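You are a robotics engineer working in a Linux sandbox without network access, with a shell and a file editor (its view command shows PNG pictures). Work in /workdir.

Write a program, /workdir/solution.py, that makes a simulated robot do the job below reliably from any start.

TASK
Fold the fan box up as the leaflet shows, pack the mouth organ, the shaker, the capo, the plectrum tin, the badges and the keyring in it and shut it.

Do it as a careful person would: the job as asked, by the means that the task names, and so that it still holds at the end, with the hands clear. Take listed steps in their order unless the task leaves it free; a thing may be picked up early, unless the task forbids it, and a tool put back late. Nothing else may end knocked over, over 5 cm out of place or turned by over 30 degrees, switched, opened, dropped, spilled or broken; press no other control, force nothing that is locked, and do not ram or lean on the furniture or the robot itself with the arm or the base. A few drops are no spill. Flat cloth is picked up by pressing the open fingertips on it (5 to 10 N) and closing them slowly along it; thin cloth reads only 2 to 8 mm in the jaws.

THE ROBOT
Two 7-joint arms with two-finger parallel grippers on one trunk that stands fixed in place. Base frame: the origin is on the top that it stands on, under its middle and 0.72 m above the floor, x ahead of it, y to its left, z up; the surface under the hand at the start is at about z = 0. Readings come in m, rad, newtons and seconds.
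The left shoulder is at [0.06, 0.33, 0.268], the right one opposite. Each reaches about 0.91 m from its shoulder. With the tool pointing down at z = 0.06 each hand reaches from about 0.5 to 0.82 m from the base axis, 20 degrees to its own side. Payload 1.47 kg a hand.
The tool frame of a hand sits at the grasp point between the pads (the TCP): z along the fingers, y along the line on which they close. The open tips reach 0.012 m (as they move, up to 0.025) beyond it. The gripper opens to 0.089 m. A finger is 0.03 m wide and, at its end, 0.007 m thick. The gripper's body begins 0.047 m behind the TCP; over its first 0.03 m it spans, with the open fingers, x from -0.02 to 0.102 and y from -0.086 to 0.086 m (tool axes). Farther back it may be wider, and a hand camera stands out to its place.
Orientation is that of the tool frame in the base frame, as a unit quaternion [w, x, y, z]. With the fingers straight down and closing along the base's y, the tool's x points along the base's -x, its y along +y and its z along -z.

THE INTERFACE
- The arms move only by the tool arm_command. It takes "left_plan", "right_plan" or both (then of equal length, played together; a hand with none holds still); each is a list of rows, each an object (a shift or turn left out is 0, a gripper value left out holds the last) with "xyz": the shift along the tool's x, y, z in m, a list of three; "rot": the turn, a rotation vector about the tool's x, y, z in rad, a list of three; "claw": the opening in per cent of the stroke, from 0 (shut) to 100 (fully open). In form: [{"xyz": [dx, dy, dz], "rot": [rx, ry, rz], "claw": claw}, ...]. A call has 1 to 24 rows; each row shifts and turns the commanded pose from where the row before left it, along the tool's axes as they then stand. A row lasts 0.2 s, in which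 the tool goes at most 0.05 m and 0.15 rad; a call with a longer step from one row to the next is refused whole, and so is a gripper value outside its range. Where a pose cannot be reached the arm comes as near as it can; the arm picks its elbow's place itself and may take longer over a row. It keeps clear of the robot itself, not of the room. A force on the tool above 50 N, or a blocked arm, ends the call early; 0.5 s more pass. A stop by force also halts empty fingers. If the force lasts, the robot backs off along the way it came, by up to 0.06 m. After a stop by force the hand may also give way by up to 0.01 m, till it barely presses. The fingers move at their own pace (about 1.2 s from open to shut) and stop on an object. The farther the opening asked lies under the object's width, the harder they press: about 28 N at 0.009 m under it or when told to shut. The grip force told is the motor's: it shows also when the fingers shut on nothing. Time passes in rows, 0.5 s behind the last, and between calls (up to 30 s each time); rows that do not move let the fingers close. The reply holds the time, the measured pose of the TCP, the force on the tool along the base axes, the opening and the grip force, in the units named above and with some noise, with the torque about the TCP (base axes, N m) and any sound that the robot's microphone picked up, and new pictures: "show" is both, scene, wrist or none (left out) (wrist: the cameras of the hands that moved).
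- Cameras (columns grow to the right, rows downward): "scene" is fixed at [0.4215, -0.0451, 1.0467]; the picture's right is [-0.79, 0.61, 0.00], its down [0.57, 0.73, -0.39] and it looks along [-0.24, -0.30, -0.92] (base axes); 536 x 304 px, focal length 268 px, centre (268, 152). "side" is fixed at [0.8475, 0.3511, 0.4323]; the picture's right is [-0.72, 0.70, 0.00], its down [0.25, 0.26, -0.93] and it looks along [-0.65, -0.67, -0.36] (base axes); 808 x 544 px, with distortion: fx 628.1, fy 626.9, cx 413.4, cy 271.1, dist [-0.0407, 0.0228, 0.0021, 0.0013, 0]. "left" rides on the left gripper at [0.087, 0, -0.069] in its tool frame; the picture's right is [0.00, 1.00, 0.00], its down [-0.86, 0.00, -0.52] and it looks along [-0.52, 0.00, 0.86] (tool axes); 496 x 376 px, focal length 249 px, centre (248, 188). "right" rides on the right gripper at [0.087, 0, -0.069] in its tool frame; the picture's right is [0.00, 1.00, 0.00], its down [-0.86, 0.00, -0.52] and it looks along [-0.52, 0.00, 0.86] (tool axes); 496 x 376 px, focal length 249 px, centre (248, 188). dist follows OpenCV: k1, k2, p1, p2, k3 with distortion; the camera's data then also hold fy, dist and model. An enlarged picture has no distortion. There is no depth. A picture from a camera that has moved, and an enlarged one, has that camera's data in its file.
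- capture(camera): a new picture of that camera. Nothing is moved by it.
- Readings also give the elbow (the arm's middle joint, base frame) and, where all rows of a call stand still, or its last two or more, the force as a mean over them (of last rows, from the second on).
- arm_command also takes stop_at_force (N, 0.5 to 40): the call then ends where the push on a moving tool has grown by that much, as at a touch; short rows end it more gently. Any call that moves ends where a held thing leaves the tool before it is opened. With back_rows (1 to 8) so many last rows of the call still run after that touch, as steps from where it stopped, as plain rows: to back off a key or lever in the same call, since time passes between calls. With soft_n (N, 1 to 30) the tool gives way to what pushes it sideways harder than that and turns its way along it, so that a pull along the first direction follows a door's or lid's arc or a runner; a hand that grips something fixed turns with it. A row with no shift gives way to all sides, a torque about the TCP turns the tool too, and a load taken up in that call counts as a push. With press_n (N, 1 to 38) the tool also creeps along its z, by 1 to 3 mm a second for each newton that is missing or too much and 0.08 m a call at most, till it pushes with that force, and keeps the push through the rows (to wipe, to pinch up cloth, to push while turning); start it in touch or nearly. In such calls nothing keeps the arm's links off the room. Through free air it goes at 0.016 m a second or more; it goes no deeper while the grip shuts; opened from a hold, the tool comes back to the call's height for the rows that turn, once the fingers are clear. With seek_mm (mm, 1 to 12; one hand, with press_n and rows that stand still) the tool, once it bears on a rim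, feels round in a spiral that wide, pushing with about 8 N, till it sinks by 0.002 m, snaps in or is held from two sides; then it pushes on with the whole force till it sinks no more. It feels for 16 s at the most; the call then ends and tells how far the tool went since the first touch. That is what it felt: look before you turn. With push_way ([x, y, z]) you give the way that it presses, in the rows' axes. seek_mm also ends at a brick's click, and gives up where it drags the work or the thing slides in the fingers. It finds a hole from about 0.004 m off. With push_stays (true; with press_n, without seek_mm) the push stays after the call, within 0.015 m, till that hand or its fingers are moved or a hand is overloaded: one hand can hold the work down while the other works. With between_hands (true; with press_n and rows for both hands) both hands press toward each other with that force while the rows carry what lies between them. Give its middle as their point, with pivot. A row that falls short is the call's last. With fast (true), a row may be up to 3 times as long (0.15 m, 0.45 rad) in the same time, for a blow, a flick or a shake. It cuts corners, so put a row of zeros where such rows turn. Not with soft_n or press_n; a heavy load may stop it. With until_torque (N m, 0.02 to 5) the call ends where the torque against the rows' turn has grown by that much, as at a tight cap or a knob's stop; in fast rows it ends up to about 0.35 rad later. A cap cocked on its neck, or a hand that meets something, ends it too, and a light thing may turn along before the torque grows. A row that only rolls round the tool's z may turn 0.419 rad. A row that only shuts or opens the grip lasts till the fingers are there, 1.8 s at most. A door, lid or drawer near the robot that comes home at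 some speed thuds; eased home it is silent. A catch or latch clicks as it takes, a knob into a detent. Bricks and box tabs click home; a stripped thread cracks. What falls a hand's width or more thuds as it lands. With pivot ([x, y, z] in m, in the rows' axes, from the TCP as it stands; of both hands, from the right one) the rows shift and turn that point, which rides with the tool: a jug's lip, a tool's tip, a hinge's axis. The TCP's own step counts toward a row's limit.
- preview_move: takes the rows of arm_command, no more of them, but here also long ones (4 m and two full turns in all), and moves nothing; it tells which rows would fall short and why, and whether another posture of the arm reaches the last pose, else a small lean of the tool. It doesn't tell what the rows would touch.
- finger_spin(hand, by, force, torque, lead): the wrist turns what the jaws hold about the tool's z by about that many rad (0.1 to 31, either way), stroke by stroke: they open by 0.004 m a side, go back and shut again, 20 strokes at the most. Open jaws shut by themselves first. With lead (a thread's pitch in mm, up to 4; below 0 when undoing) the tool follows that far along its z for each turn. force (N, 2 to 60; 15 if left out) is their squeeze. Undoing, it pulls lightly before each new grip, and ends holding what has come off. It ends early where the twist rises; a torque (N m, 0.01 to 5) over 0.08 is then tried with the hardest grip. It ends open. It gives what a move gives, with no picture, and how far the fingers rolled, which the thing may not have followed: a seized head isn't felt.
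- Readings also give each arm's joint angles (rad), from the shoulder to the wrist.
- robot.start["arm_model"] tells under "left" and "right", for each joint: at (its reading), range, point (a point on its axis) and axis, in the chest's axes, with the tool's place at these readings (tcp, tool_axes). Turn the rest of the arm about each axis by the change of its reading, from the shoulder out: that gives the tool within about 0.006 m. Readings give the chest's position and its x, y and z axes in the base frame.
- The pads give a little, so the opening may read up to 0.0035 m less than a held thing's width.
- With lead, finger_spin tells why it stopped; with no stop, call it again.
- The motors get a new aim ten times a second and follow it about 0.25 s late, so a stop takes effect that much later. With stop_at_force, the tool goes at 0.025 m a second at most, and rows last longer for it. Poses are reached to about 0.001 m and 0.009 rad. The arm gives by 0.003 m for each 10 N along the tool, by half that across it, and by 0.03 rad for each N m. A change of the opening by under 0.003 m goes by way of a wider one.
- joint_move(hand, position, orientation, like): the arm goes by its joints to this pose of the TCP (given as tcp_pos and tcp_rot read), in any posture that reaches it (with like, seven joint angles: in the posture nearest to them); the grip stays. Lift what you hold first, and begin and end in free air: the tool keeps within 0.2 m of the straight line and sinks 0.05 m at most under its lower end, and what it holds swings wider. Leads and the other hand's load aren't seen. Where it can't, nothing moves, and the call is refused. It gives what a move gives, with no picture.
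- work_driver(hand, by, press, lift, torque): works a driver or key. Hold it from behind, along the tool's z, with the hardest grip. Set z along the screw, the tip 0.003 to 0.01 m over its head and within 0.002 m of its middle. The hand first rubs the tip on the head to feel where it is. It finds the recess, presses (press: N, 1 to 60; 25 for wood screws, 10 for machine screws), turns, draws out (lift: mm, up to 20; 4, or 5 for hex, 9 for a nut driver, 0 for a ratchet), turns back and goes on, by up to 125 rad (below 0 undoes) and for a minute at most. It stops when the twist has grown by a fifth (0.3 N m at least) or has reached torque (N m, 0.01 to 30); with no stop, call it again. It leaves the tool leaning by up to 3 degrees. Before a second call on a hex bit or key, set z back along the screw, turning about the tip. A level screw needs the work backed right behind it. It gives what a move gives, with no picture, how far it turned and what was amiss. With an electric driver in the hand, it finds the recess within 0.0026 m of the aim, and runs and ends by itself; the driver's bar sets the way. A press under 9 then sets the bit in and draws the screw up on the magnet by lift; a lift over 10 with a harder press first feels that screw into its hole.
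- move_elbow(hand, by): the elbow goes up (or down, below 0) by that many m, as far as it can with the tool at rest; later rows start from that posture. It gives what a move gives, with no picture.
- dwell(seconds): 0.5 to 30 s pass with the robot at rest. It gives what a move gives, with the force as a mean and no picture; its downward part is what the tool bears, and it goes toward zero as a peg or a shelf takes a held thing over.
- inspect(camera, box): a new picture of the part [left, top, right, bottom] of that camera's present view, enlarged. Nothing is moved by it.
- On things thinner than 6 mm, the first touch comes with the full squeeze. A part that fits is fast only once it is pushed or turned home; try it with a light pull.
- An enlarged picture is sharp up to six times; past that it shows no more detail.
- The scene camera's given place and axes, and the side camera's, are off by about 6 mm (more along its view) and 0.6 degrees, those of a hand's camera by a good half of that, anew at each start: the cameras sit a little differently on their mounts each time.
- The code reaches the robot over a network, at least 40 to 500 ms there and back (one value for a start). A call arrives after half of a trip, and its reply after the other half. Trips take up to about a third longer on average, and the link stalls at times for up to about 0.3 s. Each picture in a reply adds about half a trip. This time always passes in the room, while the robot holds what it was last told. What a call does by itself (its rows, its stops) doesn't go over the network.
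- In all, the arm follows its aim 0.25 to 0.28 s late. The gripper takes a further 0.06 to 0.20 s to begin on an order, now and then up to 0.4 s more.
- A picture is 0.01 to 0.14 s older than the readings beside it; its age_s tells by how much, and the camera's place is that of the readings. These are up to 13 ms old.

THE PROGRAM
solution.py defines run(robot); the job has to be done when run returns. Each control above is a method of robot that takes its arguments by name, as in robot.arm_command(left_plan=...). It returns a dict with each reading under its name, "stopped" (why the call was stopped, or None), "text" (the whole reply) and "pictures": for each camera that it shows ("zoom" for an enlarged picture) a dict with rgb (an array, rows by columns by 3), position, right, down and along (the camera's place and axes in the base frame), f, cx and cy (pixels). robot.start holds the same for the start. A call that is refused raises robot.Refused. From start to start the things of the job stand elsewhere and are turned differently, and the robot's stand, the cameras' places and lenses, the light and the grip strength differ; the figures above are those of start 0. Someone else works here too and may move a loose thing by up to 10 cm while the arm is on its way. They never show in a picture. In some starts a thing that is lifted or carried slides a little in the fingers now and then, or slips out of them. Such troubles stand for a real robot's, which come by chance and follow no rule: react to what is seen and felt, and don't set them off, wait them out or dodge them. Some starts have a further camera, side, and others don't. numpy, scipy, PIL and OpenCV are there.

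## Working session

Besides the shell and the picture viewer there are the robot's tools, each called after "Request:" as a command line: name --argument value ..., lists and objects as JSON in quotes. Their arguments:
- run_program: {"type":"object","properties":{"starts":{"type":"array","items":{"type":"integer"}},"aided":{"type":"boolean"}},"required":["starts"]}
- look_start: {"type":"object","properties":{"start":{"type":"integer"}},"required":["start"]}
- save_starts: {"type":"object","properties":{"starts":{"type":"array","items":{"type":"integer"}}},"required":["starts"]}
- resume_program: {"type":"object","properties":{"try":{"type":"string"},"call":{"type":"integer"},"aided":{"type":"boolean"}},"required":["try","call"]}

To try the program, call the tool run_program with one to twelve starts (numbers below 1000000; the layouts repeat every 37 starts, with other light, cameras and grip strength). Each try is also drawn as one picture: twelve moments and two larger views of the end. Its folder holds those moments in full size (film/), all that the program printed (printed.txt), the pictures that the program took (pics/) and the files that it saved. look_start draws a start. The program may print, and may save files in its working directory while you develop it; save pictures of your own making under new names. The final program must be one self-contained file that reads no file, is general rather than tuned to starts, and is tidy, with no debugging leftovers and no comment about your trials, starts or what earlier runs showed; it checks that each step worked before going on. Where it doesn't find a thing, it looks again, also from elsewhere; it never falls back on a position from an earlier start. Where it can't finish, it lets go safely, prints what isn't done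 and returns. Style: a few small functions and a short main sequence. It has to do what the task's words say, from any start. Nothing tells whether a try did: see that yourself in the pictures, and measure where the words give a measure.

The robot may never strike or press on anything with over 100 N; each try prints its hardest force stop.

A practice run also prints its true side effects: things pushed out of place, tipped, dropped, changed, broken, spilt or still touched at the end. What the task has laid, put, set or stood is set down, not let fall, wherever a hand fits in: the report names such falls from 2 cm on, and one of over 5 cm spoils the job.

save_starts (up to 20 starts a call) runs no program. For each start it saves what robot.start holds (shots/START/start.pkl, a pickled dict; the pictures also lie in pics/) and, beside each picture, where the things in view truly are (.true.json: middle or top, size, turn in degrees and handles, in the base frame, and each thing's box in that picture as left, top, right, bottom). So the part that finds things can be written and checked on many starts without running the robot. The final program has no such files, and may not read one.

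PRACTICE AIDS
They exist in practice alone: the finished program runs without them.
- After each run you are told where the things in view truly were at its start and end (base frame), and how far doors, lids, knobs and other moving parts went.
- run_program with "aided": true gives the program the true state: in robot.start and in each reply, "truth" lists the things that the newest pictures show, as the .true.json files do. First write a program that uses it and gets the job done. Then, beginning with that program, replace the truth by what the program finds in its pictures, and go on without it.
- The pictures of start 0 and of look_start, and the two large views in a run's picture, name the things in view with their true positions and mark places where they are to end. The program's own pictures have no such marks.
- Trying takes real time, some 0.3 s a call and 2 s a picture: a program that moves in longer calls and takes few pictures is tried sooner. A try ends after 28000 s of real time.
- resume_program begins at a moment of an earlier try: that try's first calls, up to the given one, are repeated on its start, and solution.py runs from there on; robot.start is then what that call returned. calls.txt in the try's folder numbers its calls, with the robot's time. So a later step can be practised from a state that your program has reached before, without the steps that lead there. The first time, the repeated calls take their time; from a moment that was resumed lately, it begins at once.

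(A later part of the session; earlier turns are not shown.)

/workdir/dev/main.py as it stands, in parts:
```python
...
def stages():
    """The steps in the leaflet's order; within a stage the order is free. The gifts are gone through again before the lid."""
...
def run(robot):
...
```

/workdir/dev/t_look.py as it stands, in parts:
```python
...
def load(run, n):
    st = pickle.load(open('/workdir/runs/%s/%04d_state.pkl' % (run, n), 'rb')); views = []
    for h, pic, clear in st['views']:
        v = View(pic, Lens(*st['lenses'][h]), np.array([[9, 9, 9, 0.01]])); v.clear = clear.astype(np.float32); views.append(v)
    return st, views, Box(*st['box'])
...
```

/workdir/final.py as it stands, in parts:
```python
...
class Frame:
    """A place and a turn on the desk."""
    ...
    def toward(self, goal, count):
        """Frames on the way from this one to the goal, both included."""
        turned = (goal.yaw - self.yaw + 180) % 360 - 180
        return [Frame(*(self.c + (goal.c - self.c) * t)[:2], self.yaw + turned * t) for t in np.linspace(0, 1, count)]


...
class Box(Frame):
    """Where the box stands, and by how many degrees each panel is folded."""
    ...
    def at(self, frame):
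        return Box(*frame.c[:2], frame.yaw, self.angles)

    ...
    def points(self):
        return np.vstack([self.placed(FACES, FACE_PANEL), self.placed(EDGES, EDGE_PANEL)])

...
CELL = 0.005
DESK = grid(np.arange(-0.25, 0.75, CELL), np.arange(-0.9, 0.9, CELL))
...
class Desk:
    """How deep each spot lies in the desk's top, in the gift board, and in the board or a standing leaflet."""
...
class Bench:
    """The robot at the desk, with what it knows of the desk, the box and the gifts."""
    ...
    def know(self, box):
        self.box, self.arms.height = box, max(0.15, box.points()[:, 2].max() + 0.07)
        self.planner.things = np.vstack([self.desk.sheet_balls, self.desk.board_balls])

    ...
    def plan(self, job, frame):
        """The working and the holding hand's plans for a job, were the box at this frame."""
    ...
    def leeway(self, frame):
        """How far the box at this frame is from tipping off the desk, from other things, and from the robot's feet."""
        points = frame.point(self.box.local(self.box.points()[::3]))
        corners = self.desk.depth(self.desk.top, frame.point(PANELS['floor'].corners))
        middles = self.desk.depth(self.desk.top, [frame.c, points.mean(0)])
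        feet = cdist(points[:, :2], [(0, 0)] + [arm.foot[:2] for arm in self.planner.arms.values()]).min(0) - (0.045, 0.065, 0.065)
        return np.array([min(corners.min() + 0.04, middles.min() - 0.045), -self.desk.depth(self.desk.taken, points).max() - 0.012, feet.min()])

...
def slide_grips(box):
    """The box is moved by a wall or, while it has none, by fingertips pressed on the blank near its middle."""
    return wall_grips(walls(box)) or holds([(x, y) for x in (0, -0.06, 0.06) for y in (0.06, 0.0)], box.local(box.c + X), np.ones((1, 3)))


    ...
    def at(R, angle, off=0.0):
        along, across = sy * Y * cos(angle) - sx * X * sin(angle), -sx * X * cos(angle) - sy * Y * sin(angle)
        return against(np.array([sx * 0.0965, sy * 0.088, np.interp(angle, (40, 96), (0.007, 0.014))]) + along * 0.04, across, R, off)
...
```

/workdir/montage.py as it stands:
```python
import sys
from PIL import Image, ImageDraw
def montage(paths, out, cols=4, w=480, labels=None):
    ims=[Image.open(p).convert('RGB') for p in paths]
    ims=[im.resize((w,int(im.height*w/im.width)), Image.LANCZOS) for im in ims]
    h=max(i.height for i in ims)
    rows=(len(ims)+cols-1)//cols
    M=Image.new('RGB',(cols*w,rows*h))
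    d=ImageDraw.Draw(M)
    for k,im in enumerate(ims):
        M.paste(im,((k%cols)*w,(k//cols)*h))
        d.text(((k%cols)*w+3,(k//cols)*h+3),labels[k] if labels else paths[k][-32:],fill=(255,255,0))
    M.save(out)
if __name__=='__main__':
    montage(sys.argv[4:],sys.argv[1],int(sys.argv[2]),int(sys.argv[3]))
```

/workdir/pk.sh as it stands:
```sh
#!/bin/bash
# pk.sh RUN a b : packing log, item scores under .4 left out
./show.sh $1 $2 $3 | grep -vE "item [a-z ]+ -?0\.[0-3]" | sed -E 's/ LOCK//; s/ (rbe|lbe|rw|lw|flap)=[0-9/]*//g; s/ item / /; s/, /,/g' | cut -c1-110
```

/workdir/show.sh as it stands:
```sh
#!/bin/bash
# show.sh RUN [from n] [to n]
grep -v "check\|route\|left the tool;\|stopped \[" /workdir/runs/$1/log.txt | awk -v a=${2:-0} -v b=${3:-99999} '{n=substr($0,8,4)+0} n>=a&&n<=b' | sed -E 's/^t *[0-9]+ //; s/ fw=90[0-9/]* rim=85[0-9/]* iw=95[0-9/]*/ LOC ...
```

View /tmp/m.png

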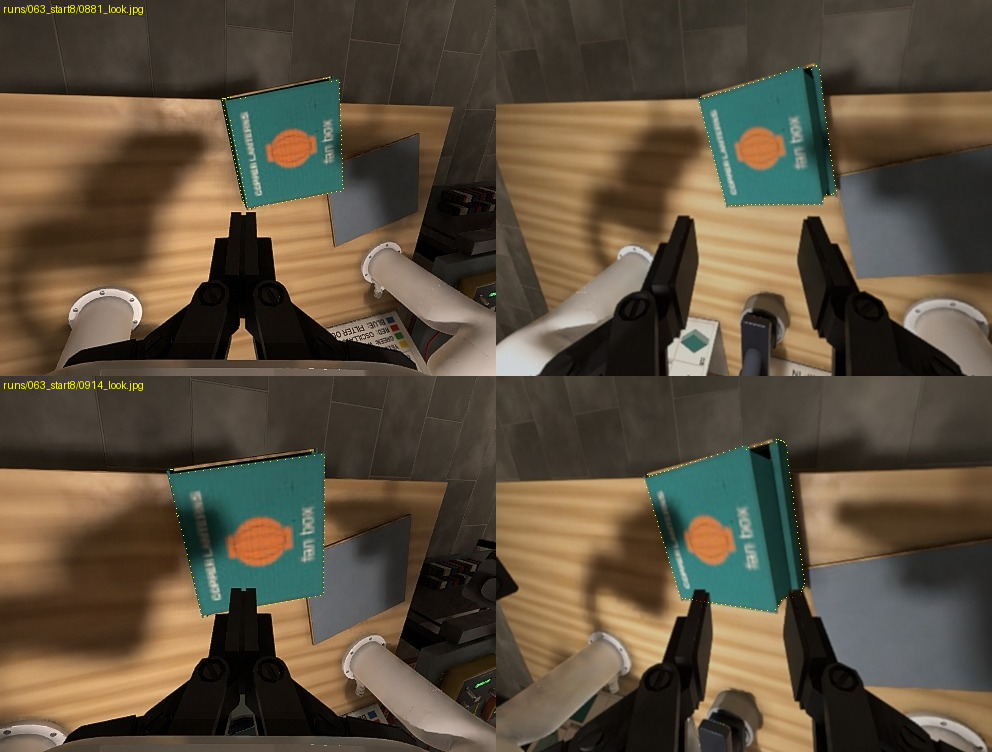

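```bash
cd /workdir && cat > dev/t_state.py <<'EOF'
import pickle, glob, types, sys, time, os
exec(open('/workdir/dev/t_seq.py').read().split("if __name__")[0])
def bench_at(run, n):
    start = int(run.split('start')[1])
    st = pickle.load(open('/workdir/shots/%d/start.pkl' % start, 'rb'))
    fs = sorted(glob.glob('/workdir/runs/%s/*_state.pkl' % run))
    desk = pickle.load(open(fs[0], 'rb'))['desk']
    s = pickle.load(open([f for f in fs if int(os.path.basename(f)[:4]) <= n][-1], 'rb'))
    bench = Bench(types.SimpleNamespace(start=st)); bench.desk = Desk.__new__(Desk); bench.desk.__dict__.update(desk)
    bench.know(Box(*s['box'])); bench.truth = s['truth']; bench.state = s
    return bench
def draw(bench, name, frames=()):
    d = bench.desk; im = np.zeros(d.top.shape + (3,), np.uint8); im[d.top > 0] = (120, 90, 50); im[d.taken > 0] = (90, 90, 160)
    im = cv2.resize(im, None, fx=3, fy=3, interpolation=cv2.INTER_NEAREST)
    def px(p): return tuple(int(v) for v in ((np.asarray(p) - DESK[0, 0])[[1, 0]] / CELL * 3))
    for p in bench.box.points(): cv2.circle(im, px(p), 1, (0, 200, 200), -1)
    for f in frames:
        for p in bench.box.at(f).points()[::2]: cv2.circle(im, px(p), 1, (255, 255, 0), -1)
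    for a in bench.planner.arms.values(): cv2.circle(im, px(a.foot), 36, (255, 255, 255), 1)
    cv2.imwrite(name, im[::-1, ::-1, ::-1])
EOF
cat > /tmp/a.py <<'EOF'
exec(open('/workdir/dev/t_state.py').read())
b = bench_at('063_start5', 330); draw(b, '/tmp/d5.png'); S = stages(); step = S[6][0]
print(b.box, b.leeway(b.box))
grips = slide_grips(b.box); now = np.minimum(b.leeway(b.box) - (0.003, 0.003, 0.015), 0)
for yaw in range(-30, 190, 20):
    out = []
    for x in (0.24, 0.3, 0.36):
        for y in (-0.16, -0.08, 0, 0.08, 0.16, 0.24):
            f = Frame(x, y, yaw)
            if b.leeway(f).min() < 0: out.append('  . '); continue
            ok = all((b.leeway(m) >= now).all() for m in b.box.toward(f, 9)[1:-1])
            out.append('%3.0f%s' % (max(-9, 1000 * step.plan(b, f)[0].room), ' ' if ok else 'x'))
        out.append('|')
    print('%4d' % yaw, ''.join(out))
b = bench_at('063_start10', 215); draw(b, '/tmp/d10.png')
EOF
python3 /tmp/a.py; python3 montage.py /tmp/m.png 1 900 /tmp/d5.png /tmp/d10.png; grep "station\|STAGE" runs/063_start5/log.txt | head -24 | cut -c1-140
```

```text
(0.360, 0.081, 79) [0.08499999 0.049969   0.0040839 ]
 -30   .   .   .   .  -9x -9x|  .   .   .   .  -9x -9x|  .   .   .   .  -9x 10x|
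 -10   .   .   .  -9x -9x -0x|  .   .   .  -5x 10x 36x|  .   .   .  -2x 12x 49x|
  10   .   .   .   .   .  61x|  .   .   .   .  14x 38x|  .   .   .  -0x 23x 38x|
  30   .   .   .   .   .   . |  .   .   .   .   .   . |  .   .   .   .   .  24x|
  50   .   .   .   .   .   . |  .   .   .   .   .   . |  .   .   .   .   .   . |
  70   .   .   .   .   .   . |  .   .   .   .   .   . |  .   .   .   .   .   . |
  90   .   .   .   .   .   . |  .   .   .   .   .   . |  .   .   .   .   .   . |
 110   .   .   .   .   .   . |  .   .   .   .   .   . |  .   .   .   .   .   . |
 130   .   .   .   .   .   . |  .   .   .   .   .   . |  .   .   .   .   .  -9x|
 150   .   .   .   .   .   . |  .   .   .   .   .   . |  .   .   .   .   .   . |
 170   .   .   .   .   .   . |  .   .   .   .   .   . |  .   .   .   .   .   . |
t  72 n 28 STAGE ['right side', 'left side'] real 113
t 228 n111 STAGE ['right front ear', 'left front ear'] real 310
t 373 n183 STAGE ['right back ear', 'left back ear'] real 488
t 428 n208   station ['left back ear', 'front wall', 'inner wall'] 0.036 (0.3600, 0.0800, 78.0) real 556
t 513 n250 STAGE ['front wall'] real 651
t 576 n283 STAGE ['inner wall'] real 733
t 612 n298 STAGE ['right side', 'left side'] real 780
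t 670 n325 STAGE ['tabs'] real 848
t 670 n325   station ['tabs', 'right back ear', 'left back ear'] 0.000 (0.3600, 0.0800, 78.8) real 859
t 670 n325   station ['tabs'] 0.000 (0.3600, 0.0800, 78.8) real 881
t 698 n331   station ['tabs', 'right back ear', 'left back ear'] 0.000 (0.3600, 0.0800, 78.7) real 927
t 698 n331   station ['tabs'] 0.000 (0.3600, 0.0800, 78.7) real 962
t 725 n337   station ['tabs', 'right back ear', 'left back ear'] 0.000 (0.3600, 0.0800, 78.8) real 994
t 725 n337   station ['tabs'] 0.000 (0.3600, 0.0800, 78.8) real 1004
t 750 n343   station ['tabs', 'right back ear', 'left back ear'] 0.000 (0.3600, 0.0800, 78.7) real 1047
t 750 n343   station ['tabs'] 0.000 (0.3600, 0.0800, 78.7) real 1077
t 776 n349   station ['tabs', 'right back ear', 'left back ear'] 0.000 (0.3600, 0.0800, 78.7) real 1117
t 776 n349   station ['tabs'] 0.000 (0.3600, 0.0800, 78.7) real 1128
t 803 n355   station ['tabs', 'right back ear', 'left back ear'] 0.000 (0.3600, 0.0800, 78.7) real 1155
t 803 n355   station ['tabs'] 0.000 (0.3600, 0.0800, 78.7) real 1163
t 827 n361   station ['tabs', 'right back ear', 'left back ear'] 0.000 (0.3600, 0.0800, 78.7) real 1187
t 827 n361   station ['tabs'] 0.000 (0.3600, 0.0800, 78.7) real 1192
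t 848 n367   station ['tabs', 'right back ear', 'left back ear'] 0.000 (0.3600, 0.0800, 78.7) real 1215
t 848 n367   station ['tabs'] 0.000 (0.3600, 0.0800, 78.7) real 1219
```

View /tmp/m.png

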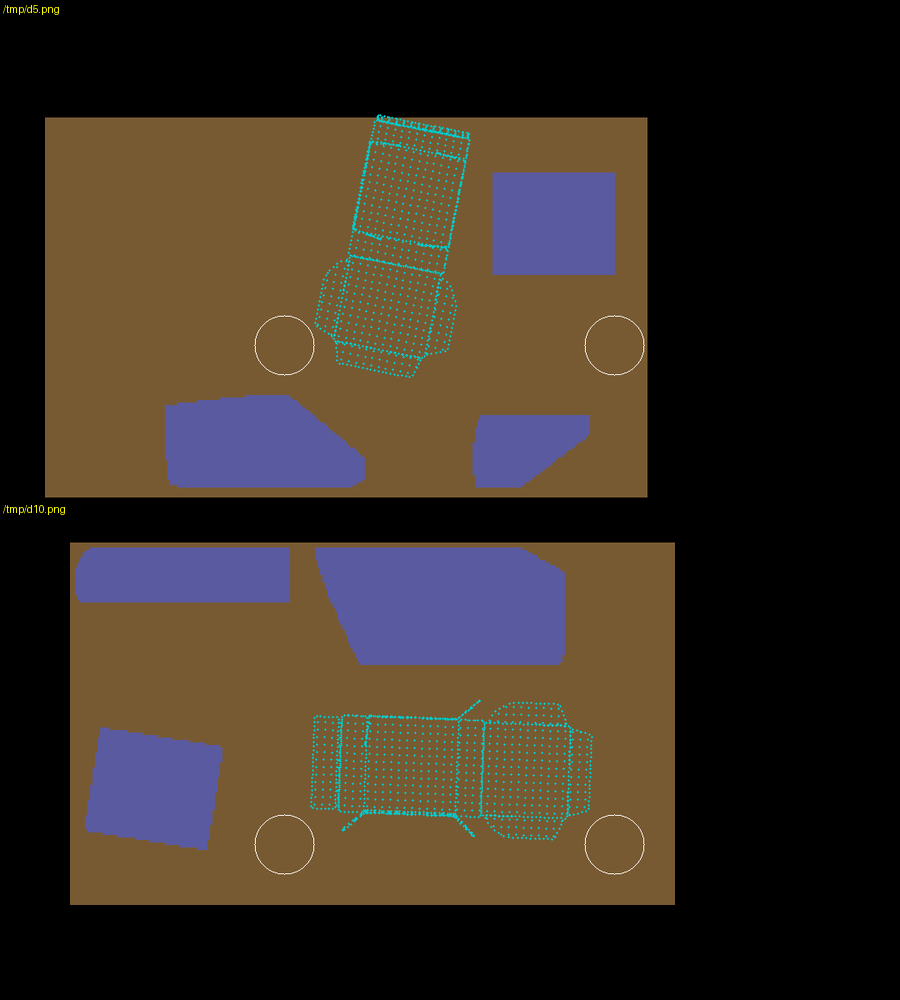

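```bash
cd /workdir && cat > /tmp/a.py <<'EOF'
exec(open('/workdir/dev/t_state.py').read())
np.set_printoptions(suppress=True, precision=3, linewidth=200)
b = bench_at('063_start5', 208); print(b.box)
for m in b.box.toward(Frame(0.36, 0.08, 78), 17): print(m, b.leeway(m))
EOF
python3 /tmp/a.py; for r in runs/063_start*; do echo $r $(grep -m1 " box (" $r/log.txt | cut -c17-45) $(grep "station" $r/log.txt | grep -v "0.000 (" | sed -E "s/.*station \['([a-z ]+)'.*\] (0\.[0-9]+) \((.*)\).*/\1 \2 (\3);/" | uniq | head -7 | sed -E 's/right/r/g; s/left/l/g; s/([0-9]\.[0-9]{2})00/\1/g'); done
```

```text
(0.304, 0.159, 48)
(0.304, 0.159, 48) [ 0.12   0.023 -0.048]
(0.308, 0.154, 50) [ 0.115  0.018 -0.052]
(0.311, 0.149, 52) [ 0.11   0.02  -0.058]
(0.315, 0.144, 54) [ 0.11   0.03  -0.063]
(0.318, 0.139, 55) [ 0.105  0.031 -0.063]
(0.322, 0.135, 57) [ 0.105  0.039 -0.059]
(0.325, 0.130, 59) [ 0.1    0.045 -0.054]
(0.329, 0.125, 61) [ 0.1    0.046 -0.05 ]
(0.332, 0.120, 63) [ 0.1    0.05  -0.048]
(0.336, 0.115, 65) [ 0.095  0.052 -0.06 ]
(0.339, 0.110, 67) [ 0.095  0.05  -0.052]
(0.343, 0.105, 69) [ 0.09   0.053 -0.038]
(0.346, 0.100, 70) [ 0.09   0.052 -0.023]
(0.350, 0.095, 72) [ 0.09   0.053 -0.013]
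(0.353, 0.090, 74) [ 0.09   0.05  -0.007]
(0.357, 0.085, 76) [0.085 0.048 0.002]
(0.360, 0.080, 78) [0.085 0.046 0.004]
runs/063_start1 (0.2612, 0.1943, 38.4) agree r front ear 0.035 (0.36, 0.00, 56.1); l side 0.045 (0.38, 0.04, 25.7); r wing 0.019 (0.32, 0.00, -5.3); lid 0.021 (0.36, 0.04, -4.7);
runs/063_start10 (0.2102, 0.1586, 166.1) agre l side 0.012 (0.22, 0.08, 166.1); r side 0.009 (0.26, 0.12, 166.2); r side 0.004 (0.28, 0.16, 155.9); l front ear 0.020 (0.22, 0.08, 177.3); r front ear 0.005 (0.26, -0.20, 197.8); r front ear 0.005 (0.26, -0.20, 197.7);
runs/063_start11 (0.2560, 0.0144, 9.2) agree l side 0.027 (0.32, 0.00, 9.2); l front ear 0.023 (0.34, 0.00, 8.8); l front ear 0.022 (0.34, 0.00, -5.8); l front ear 0.021 (0.34, 0.00, 1.0); l front ear 0.025 (0.34, 0.00, 8.5);
runs/063_start15 (0.0663, 0.1580, 177.0) agre r side 0.017 (0.30, -0.20, 177.0); r side 0.021 (0.30, -0.04, 174.6); r back ear 0.025 (0.38, -0.04, 184.4); l side 0.024 (0.34, 0.00, 184.4); l wing 0.019 (0.34, 0.00, 174.8);
runs/063_start18 (0.1608, -0.1309, 6.8) agree r side 0.023 (0.28, -0.12, 6.8); l side 0.016 (0.30, 0.04, -1.0); l front ear 0.008 (0.28, -0.04, -4.8); l front ear 0.020 (0.28, 0.16, 5.2); l front ear 0.014 (0.28, -0.04, -9.5); l front ear 0.040 (0.30, 0.16, 0.5); l front ear 0.011 (0.28, -0.04, -16.2);
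runs/063_start2 (0.2670, 0.1899, 10.7) agree l side 0.044 (0.36, 0.08, 10.1); l front ear 0.032 (0.36, 0.08, -39.4); tabs 0.026 (0.36, 0.04, 11.2); r wing 0.021 (0.38, 0.00, 20.7);
runs/063_start3 (0.2124, 0.1131, 7.6) agree r side 0.044 (0.36, 0.12, 7.6); r side 0.037 (0.34, 0.08, -10.7); l back ear 0.028 (0.36, 0.12, -40.8); tabs 0.028 (0.34, 0.12, 9.5); l wing 0.019 (0.34, 0.00, -1.7);
runs/063_start4 (0.2156, 0.1537, 206.3) agre l side 0.001 (0.30, -0.16, 206.3); l side 0.030 (0.24, -0.08, 206.3); r side 0.013 (0.32, -0.16, 204.3); r side 0.020 (0.28, -0.08, 194.3); r front ear 0.011 (0.32, 0.00, 175.3); r front ear 0.052 (0.38, -0.12, 195.3); r back ear 0.012 (0.30, 0.04, 181.8);
runs/063_start5 (0.3030, 0.1547, 46.2) agree l back ear 0.036 (0.36, 0.08, 78.0);
runs/063_start7 (0.2945, 0.2268, 34.0) agree r front ear 0.045 (0.28, 0.20, -1.7); l back ear 0.027 (0.38, 0.20, -30.4); tabs 0.005 (0.38, 0.20, -20.0); tabs 0.020 (0.40, 0.24, -20.0); r back ear 0.016 (0.26, 0.12, -91.2); back wall 0.029 (0.36, 0.08, -101.0); capo 0.034 (0.38, 0.12, -54.8);
runs/063_start8 (0.1587, 0.1347, 353.0) agre r side 0.026 (0.26, 0.12, 353.0); l side 0.042 (0.36, 0.12, 371.7); l front ear 0.036 (0.36, 0.12, 379.7); l back ear 0.028 (0.36, 0.12, 321.9); tabs 0.012 (0.36, 0.12, 342.7); tabs 0.028 (0.34, 0.12, 362.7); r wing 0.020 (0.38, 0.00, 371.0);
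runs/063_start9 (0.2304, -0.0807, 21.8) agre r side 0.027 (0.30, -0.04, 21.8); r side 0.037 (0.32, 0.04, 2.0); l front ear 0.021 (0.34, 0.00, 0.3); l front ear 0.023 (0.34, 0.00, 6.1); l front ear 0.027 (0.34, 0.00, 10.2);
```

```bash
cd /workdir && ls runs/063_start5/*.jpg | head -12; python3 montage.py /tmp/m.png 1 992 runs/063_start5/0028_look.jpg runs/063_start5/0208_look.jpg; python3 -c "
import pickle
for n in range(20):
    st=pickle.load(open('/workdir/shots/%d/start.pkl'%n,'rb')); print(n, st['chest position'], st['arm_model']['left']['point'][0], st['arm_model']['right']['point'][0])
" | head -8
```

```text
runs/063_start5/0028_look.jpg
runs/063_start5/0069_look.jpg
runs/063_start5/0111_look.jpg
runs/063_start5/0136_look.jpg
runs/063_start5/0159_look.jpg
runs/063_start5/0183_look.jpg
runs/063_start5/0208_look.jpg
runs/063_start5/0223_look.jpg
runs/063_start5/0250_look.jpg
runs/063_start5/0283_look.jpg
runs/063_start5/0298_look.jpg
runs/063_start5/0312_look.jpg
0 [0.0001, 0.0001, 0.2683] [0.06, 0.33, 0.0] [0.06, -0.33, 0.0]
1 [-0.0, -0.0, 0.2681] [0.06, 0.33, 0.0] [0.06, -0.33, 0.0]
2 [0.0, -0.0, 0.2681] [0.06, 0.33, 0.0] [0.06, -0.33, 0.0]
3 [0.0002, -0.0001, 0.2679] [0.06, 0.33, 0.0] [0.06, -0.33, 0.0]
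4 [-0.0001, 0.0001, 0.268] [0.06, 0.33, 0.0] [0.06, -0.33, 0.0]
5 [-0.0001, -0.0, 0.268] [0.06, 0.33, 0.0] [0.06, -0.33, 0.0]
6 [0.0001, -0.0, 0.268] [0.06, 0.33, 0.0] [0.06, -0.33, 0.0]
7 [0.0001, -0.0, 0.2679] [0.06, 0.33, 0.0] [0.06, -0.33, 0.0]
```

View /tmp/m.png

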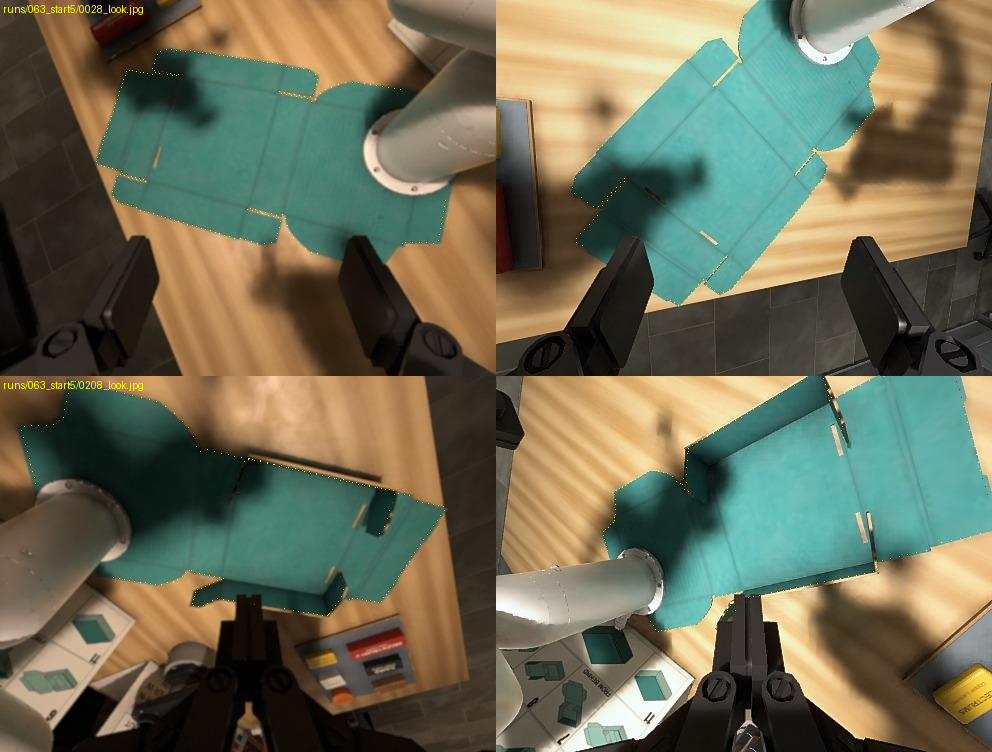

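```bash
cd /workdir && ./pk.sh 063_start7 655 760 | cut -c1-120 | head -70
```

```text
n672 box (0.359,0.079,-100.9) a0.81 err [0.1 0.3] 0.1 bw=16 lid=20/16
n672 plan l 4 27 room 0.029
n698 box (0.360,0.079,-101.1) a0.79 err [1. 0.3] -0.1 bw=26 lid=17/12
n698 STAGE ['mouth organ']
n701 mouth organ 0.79 (0.414,-0.222,72.0) [0.414,-0.222,0.019] 73.0
n701 shaker 0.84 (0.263,-0.170,75.0) [0.263,-0.171,0.018] 74.0
n701 capo 0.84 (0.338,-0.197,69.0) [0.338,-0.197,0.017] 69.0
n701 plectrum tin 0.86 (0.449,-0.119,69.0) [0.45,-0.118,0.016] 68.0
n701 badges 0.70 (0.297,-0.066,0.0) [0.298,-0.067,0.017] 71.0
n701 keyring 0.95 (0.374,-0.092,75.0) [0.374,-0.092,0.018] 75.0
n701 take mouth organ l 108 room 0.027
n707 mouth organ 0.78 (0.413,-0.222,72.0) [0.414,-0.222,0.019] 73.0
n716 box (0.357,0.070,-100.2) a0.08 err [ 0.9 -51.8] -16.2 bw=26/20 lid=17
n716 mouth organ 0.84 (0.398,0.128,168.0) [0.398,0.128,0.015] -11.0
n716 take mouth organ r 3 room 0.053
n720 mouth organ 0.86 (0.398,0.126,168.0) [0.398,0.128,0.015] -11.0
n729 box (0.357,0.096,-104.9) a0.13 err [ 0.6 -25.5] -20.9 bw=26/20 lid=17
n729 mouth organ 0.46 (0.379,0.123,168.0) [0.394,0.12,0.014] -10.0
n732 shaker 0.84 (0.263,-0.171,75.0) [0.263,-0.171,0.018] 74.0
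n732 capo 0.84 (0.338,-0.197,69.0) [0.338,-0.197,0.017] 69.0
n732 plectrum tin 0.87 (0.449,-0.119,69.0) [0.45,-0.118,0.016] 68.0
n732 badges 0.70 (0.297,-0.066,0.0) [0.298,-0.067,0.017] 71.0
n732 keyring 0.95 (0.374,-0.092,75.0) [0.374,-0.092,0.018] 75.0
n735 mouth organ 0.84 (0.393,0.120,171.0) [0.394,0.12,0.014] -10.0
n735 take mouth organ r 3 room 0.057
n741 mouth organ 0.83 (0.393,0.119,168.0) [0.394,0.12,0.014] -10.0
n750 box (0.362,0.102,-103.8) a0.17 err [ 4.2 -19.6] -19.8 bw=26/18 lid=17
n750 mouth organ 0.85 (0.398,0.141,165.0) [0.399,0.142,0.015] -15.0
n750 STAGE ['shaker']
n753 shaker 0.84 (0.263,-0.170,75.0) [0.263,-0.171,0.018] 74.0
n753 capo 0.82 (0.338,-0.197,69.0) [0.338,-0.197,0.017] 69.0
n753 plectrum tin 0.87 (0.449,-0.119,69.0) [0.45,-0.118,0.016] 68.0
n753 badges 0.69 (0.297,-0.066,0.0) [0.298,-0.067,0.017] 71.0
n753 keyring 0.96 (0.374,-0.092,75.0) [0.374,-0.092,0.018] 75.0
n753 take shaker l 39 room 0.043
n758 shaker 0.77 (0.261,-0.171,75.0) [0.263,-0.171,0.018] 74.0
```

```bash
cd /workdir && for r in runs/06[13]_start*; do n=$(grep -m1 "STAGE \['mouth" $r/log.txt | sed -E 's/^t *[0-9]+ n *([0-9]+).*/\1/'); [ -n "$n" ] && echo "== $r takes $(grep -c ' take ' $r/log.txt)" && awk -v a=$n '{n=substr($0,8,4)+0} n>=a' $r/log.txt | grep -i "TROUBLE\|heard\|left the\| take \|stopped" | grep -v "row [0-9]* of [0-9]*: the push" | cut -c7-130 | awk '/ take /{t=$0; next} {if (t) print t; t=""; print}' | head -14; done
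```

```text
== runs/061_start0 takes 7
n635   take mouth organ right 1 room 0.041
n647       stopped ['right_plan'] stopped in row 1 (right hand): the force on the tool changed by as much as was asked; the 
n650   take shaker right 11 room 0.039
n661       stopped ['right_plan'] stopped in row 1 (right hand): the force on the tool changed by as much as was asked; the 
n664   take capo right 10 room 0.051
n673       stopped ['right_plan'] stopped in row 21 (right hand): the held thing left the tool; the commanded pose is now th
n673 TROUBLE the right hand was stopped (stopped in row 21 (right hand): the held thing left the tool; the commanded pose is
n684   take capo right 8 room 0.058
n695       stopped ['right_plan'] stopped in row 1 (right hand): the force on the tool changed by as much as was asked; the 
n698   take plectrum tin right 9 room 0.063
n709       stopped ['right_plan'] stopped in row 1 (right hand): the force on the tool changed by as much as was asked; the 
n712   take badges right 57 room 0.034
n723       stopped ['right_plan'] stopped in row 1 (right hand): the force on the tool changed by as much as was asked; the 
n732   take keyring right 1 room 0.059
== runs/061_start1 takes 7
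n751   take mouth organ left 8 room 0.037
n763       stopped ['left_plan'] stopped in row 1 (left hand): the force on the tool changed by as much as was asked; the co
n766   take shaker right 0 room 0.045
n776       stopped ['right_plan'] stopped in row 1 (right hand): the force on the tool changed by as much as was asked; the 
n779   take capo left 1 room 0.061
n784 TROUBLE the capo has been moved
n789   take capo left 1 room 0.060
n794 TROUBLE the capo has been moved
n798   take capo left 1 room 0.060
n803 TROUBLE the capo has been moved
n807   take capo left 1 room 0.061
n812 TROUBLE the capo has been moved
n816   take capo left 1 room 0.060
n821 TROUBLE the capo has been moved
== runs/061_start15 takes 6
n641   take mouth organ left 28 room 0.037
n653       stopped ['left_plan'] stopped in row 1 (left hand): the force on the tool changed by as much as was asked; the co
n656   take shaker left 8 room 0.062
n667       stopped ['left_plan'] stopped in row 1 (left hand): the force on the tool changed by as much as was asked; the co
n670   take capo left 8 room 0.051
n681       stopped ['left_plan'] stopped in row 1 (left hand): the force on the tool changed by as much as was asked; the co
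n684   take plectrum tin left 1 room 0.057
n694       stopped ['left_plan'] stopped in row 1 (left hand): the force on the tool changed by as much as was asked; the co
n711   take keyring left 8 room 0.043
n721       stopped ['left_plan'] stopped in row 1 (left hand): the force on the tool changed by as much as was asked; the co
== runs/061_start2 takes 6
n697   take mouth organ left 8 room 0.058
n709       stopped ['left_plan'] stopped in row 1 (left hand): the force on the tool changed by as much as was asked; the co
n725   take capo left 8 room 0.054
n736       stopped ['left_plan'] stopped in row 1 (left hand): the force on the tool changed by as much as was asked; the co
n739   take plectrum tin left 11 room 0.064
n749       stopped ['left_plan'] stopped in row 1 (left hand): the force on the tool changed by as much as was asked; the co
n752   take badges right 31 room 0.015
n764       stopped ['right_plan'] stopped in row 2 (right hand): the force on the tool changed by as much as was asked; the 
n767   take keyring left 37 room 0.023
n777 TROUBLE the fingers missed the keyring
n782 TROUBLE there is no place at which the arms have room for the keyring
n787 TROUBLE there is no place at which the arms have room for the keyring
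n791 TROUBLE there is no place at which the arms have room for the keyring
n795 TROUBLE there is no place at which the arms have room for the keyring
== runs/061_start6 takes 6
n662   take mouth organ right 6 room 0.036
n674       stopped ['right_plan'] stopped in row 2 (right hand): the force on the tool changed by as much as was asked; the 
n677   take shaker left 8 room 0.082
n688       stopped ['left_plan'] stopped in row 1 (left hand): the force on the tool changed by as much as was asked; the co
n691   take capo left 8 room 0.055
n701       stopped ['left_plan'] stopped in row 1 (left hand): the force on the tool changed by as much as was asked; the co
n704   take plectrum tin right 11 room 0.063
n715       stopped ['right_plan'] stopped in row 1 (right hand): the force on the tool changed by as much as was asked; the 
n718   take badges left 8 room 0.033
n729       stopped ['left_plan'] stopped in row 1 (left hand): the force on the tool changed by as much as was asked; the co
n732   take keyring right 0 room 0.056
n743       stopped ['right_plan'] stopped in row 1 (right hand): the force on the tool changed by as much as was asked; the 
== runs/063_start1 takes 7
n663   take mouth organ left 36 room 0.037
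n675       stopped ['left_plan'] stopped in row 1 (left hand): the force on the tool changed by as much as was asked; the co
n680   take shaker right 0 room 0.045
n691       stopped ['right_plan'] stopped in row 1 (right hand): the force on the tool changed by as much as was asked; the 
n703   take capo left 3 room 0.060
n715       stopped ['left_plan'] stopped in row 1 (left hand): the force on the tool changed by as much as was asked; the co
n720   take plectrum tin left 27 room 0.046
n732       stopped ['left_plan'] stopped in row 1 (left hand): the force on the tool changed by as much as was asked; the co
n738   take badges right 108 room 0.048
n749       stopped ['right_plan'] stopped in row 1 (right hand): the force on the tool changed by as much as was asked; the 
n755   take keyring left 27 room 0.038
n767       stopped ['left_plan'] stopped in row 1 (left hand): the force on the tool changed by as much as was asked; the co
n770   take mouth organ right 36 room 0.041
n777       stopped ['right_plan'] stopped in row 1 (right hand): the force on the tool changed by as much as was asked; the 
== runs/063_start15 takes 6
n635   take mouth organ left 15 room 0.045
n647       stopped ['left_plan'] stopped in row 1 (left hand): the force on the tool changed by as much as was asked; the co
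n653   take shaker left 36 room 0.058
n664       stopped ['left_plan'] stopped in row 1 (left hand): the force on the tool changed by as much as was asked; the co
n670   take capo left 36 room 0.043
n681       stopped ['left_plan'] stopped in row 1 (left hand): the force on the tool changed by as much as was asked; the co
n687   take plectrum tin left 36 room 0.060
n697       stopped ['left_plan'] stopped in row 1 (left hand): the force on the tool changed by as much as was asked; the co
n703   take badges left 162 room 0.022
n714       stopped ['left_plan'] stopped in row 1 (left hand): the force on the tool changed by as much as was asked; the co
n720   take keyring left 108 room 0.031
n731       stopped ['left_plan'] stopped in row 1 (left hand): the force on the tool changed by as much as was asked; the co
== runs/063_start2 takes 8
n660   take mouth organ left 36 room 0.059
n672       stopped ['left_plan'] stopped in row 1 (left hand): the force on the tool changed by as much as was asked; the co
n677   take shaker right 12 room 0.057
n688       stopped ['right_plan'] stopped in row 1 (right hand): the force on the tool changed by as much as was asked; the 
n694   take capo left 36 room 0.054
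n706       stopped ['left_plan'] stopped in row 1 (left hand): the force on the tool changed by as much as was asked; the co
n711   take plectrum tin left 42 room 0.056
n723       stopped ['left_plan'] stopped in row 1 (left hand): the force on the tool changed by as much as was asked; the co
n728   take badges right 279 room 0.019
n740       stopped ['right_plan'] stopped in row 2 (right hand): the force on the tool changed by as much as was asked; the 
n746   take keyring left 27 room 0.035
n758       stopped ['left_plan'] stopped in row 1 (left hand): the force on the tool changed by as much as was asked; the co
n761   take keyring left 36 room 0.093
n768       stopped ['left_plan'] stopped in row 1 (left hand): the force on the tool changed by as much as was asked; the co
== runs/063_start3 takes 9
n755   take mouth organ right 36 room 0.043
n765       stopped ['right_plan'] stopped in row 10 (right hand): the held thing left the tool; the commanded pose is now th
n765 TROUBLE the right hand was stopped (stopped in row 10 (right hand): the held thing left the tool; the commanded pose is
n771   take mouth organ left 36 room 0.055
n783       stopped ['left_plan'] stopped in row 1 (left hand): the force on the tool changed by as much as was asked; the co
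n789   take shaker left 171 room 0.035
n802       stopped ['left_plan'] stopped in row 1 (left hand): the force on the tool changed by as much as was asked; the co
n811   take shaker left 36 room 0.075
n820       stopped ['left_plan'] stopped in row 1 (left hand): the force on the tool changed by as much as was asked; the co
n820 TROUBLE the left hand was stopped (stopped in row 1 (left hand): the force on the tool changed by as much as was asked;
n822   take shaker left 36 room 0.075
n829       stopped ['left_plan'] stopped in row 1 (left hand): the force on the tool changed by as much as was asked; the co
n829 TROUBLE the left hand was stopped (stopped in row 1 (left hand): the force on the tool changed by as much as was asked;
n831   take shaker left 36 room 0.075
== runs/063_start4 takes 6
n722   take mouth organ left 171 room 0.017
n733       stopped ['left_plan'] stopped in row 1 (left hand): the force on the tool changed by as much as was asked; the co
n739   take shaker left 36 room 0.021
n750       stopped ['left_plan'] stopped in row 1 (left hand): the force on the tool changed by as much as was asked; the co
n784   take plectrum tin left 144 room 0.034
n795       stopped ['left_plan'] stopped in row 1 (left hand): the force on the tool changed by as much as was asked; the co
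n818   take badges left 189 room 0.023
n829       stopped ['left_plan'] stopped in row 1 (left hand): the force on the tool changed by as much as was asked; the co
n851   take keyring left 108 room 0.022
n862       stopped ['left_plan'] stopped in row 1 (left hand): the force on the tool changed by as much as was asked; the co
== runs/063_start7 takes 6
n701   take mouth organ left 108 room 0.027
n713       stopped ['left_plan'] stopped in row 1 (left hand): the force on the tool changed by as much as was asked; the co
n716   take mouth organ right 3 room 0.053
n726       stopped ['right_plan'] stopped in row 1 (right hand): the force on the tool changed by as much as was asked; the 
n735   take mouth organ right 3 room 0.057
n747       stopped ['right_plan'] stopped in row 1 (right hand): the force on the tool changed by as much as was asked; the 
n753   take shaker left 39 room 0.043
n764       stopped ['left_plan'] stopped in row 1 (left hand): the force on the tool changed by as much as was asked; the co
n769   take capo right 3 room 0.058
n780       stopped ['right_plan'] stopped in row 1 (right hand): the force on the tool changed by as much as was asked; the 
n822   take capo left 0 room 0.042
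n826 TROUBLE the capo has been moved
n848 TROUBLE the capo is not to be seen
n871 TROUBLE the capo is not to be seen
== runs/063_start8 takes 6
n726   take mouth organ right 171 room 0.041
n737       stopped ['right_plan'] stopped in row 1 (right hand): the force on the tool changed by as much as was asked; the 
n785   take plectrum tin right 0 room 0.045
n795       stopped ['right_plan'] stopped in row 1 (right hand): the force on the tool changed by as much as was asked; the 
n807   take badges left 168 room 0.039
n819       stopped ['left_plan'] stopped in row 1 (left hand): the force on the tool changed by as much as was asked; the co
n824   take keyring left 0 room 0.054
n836       stopped ['left_plan'] stopped in row 1 (left hand): the force on the tool changed by as much as was asked; the co
n872 TROUBLE the lid jams
n906 TROUBLE the lid jams
n941       stopped ['right_plan'] stopped in row 4 (right hand): the held thing left the tool; the commanded pose is now the
```

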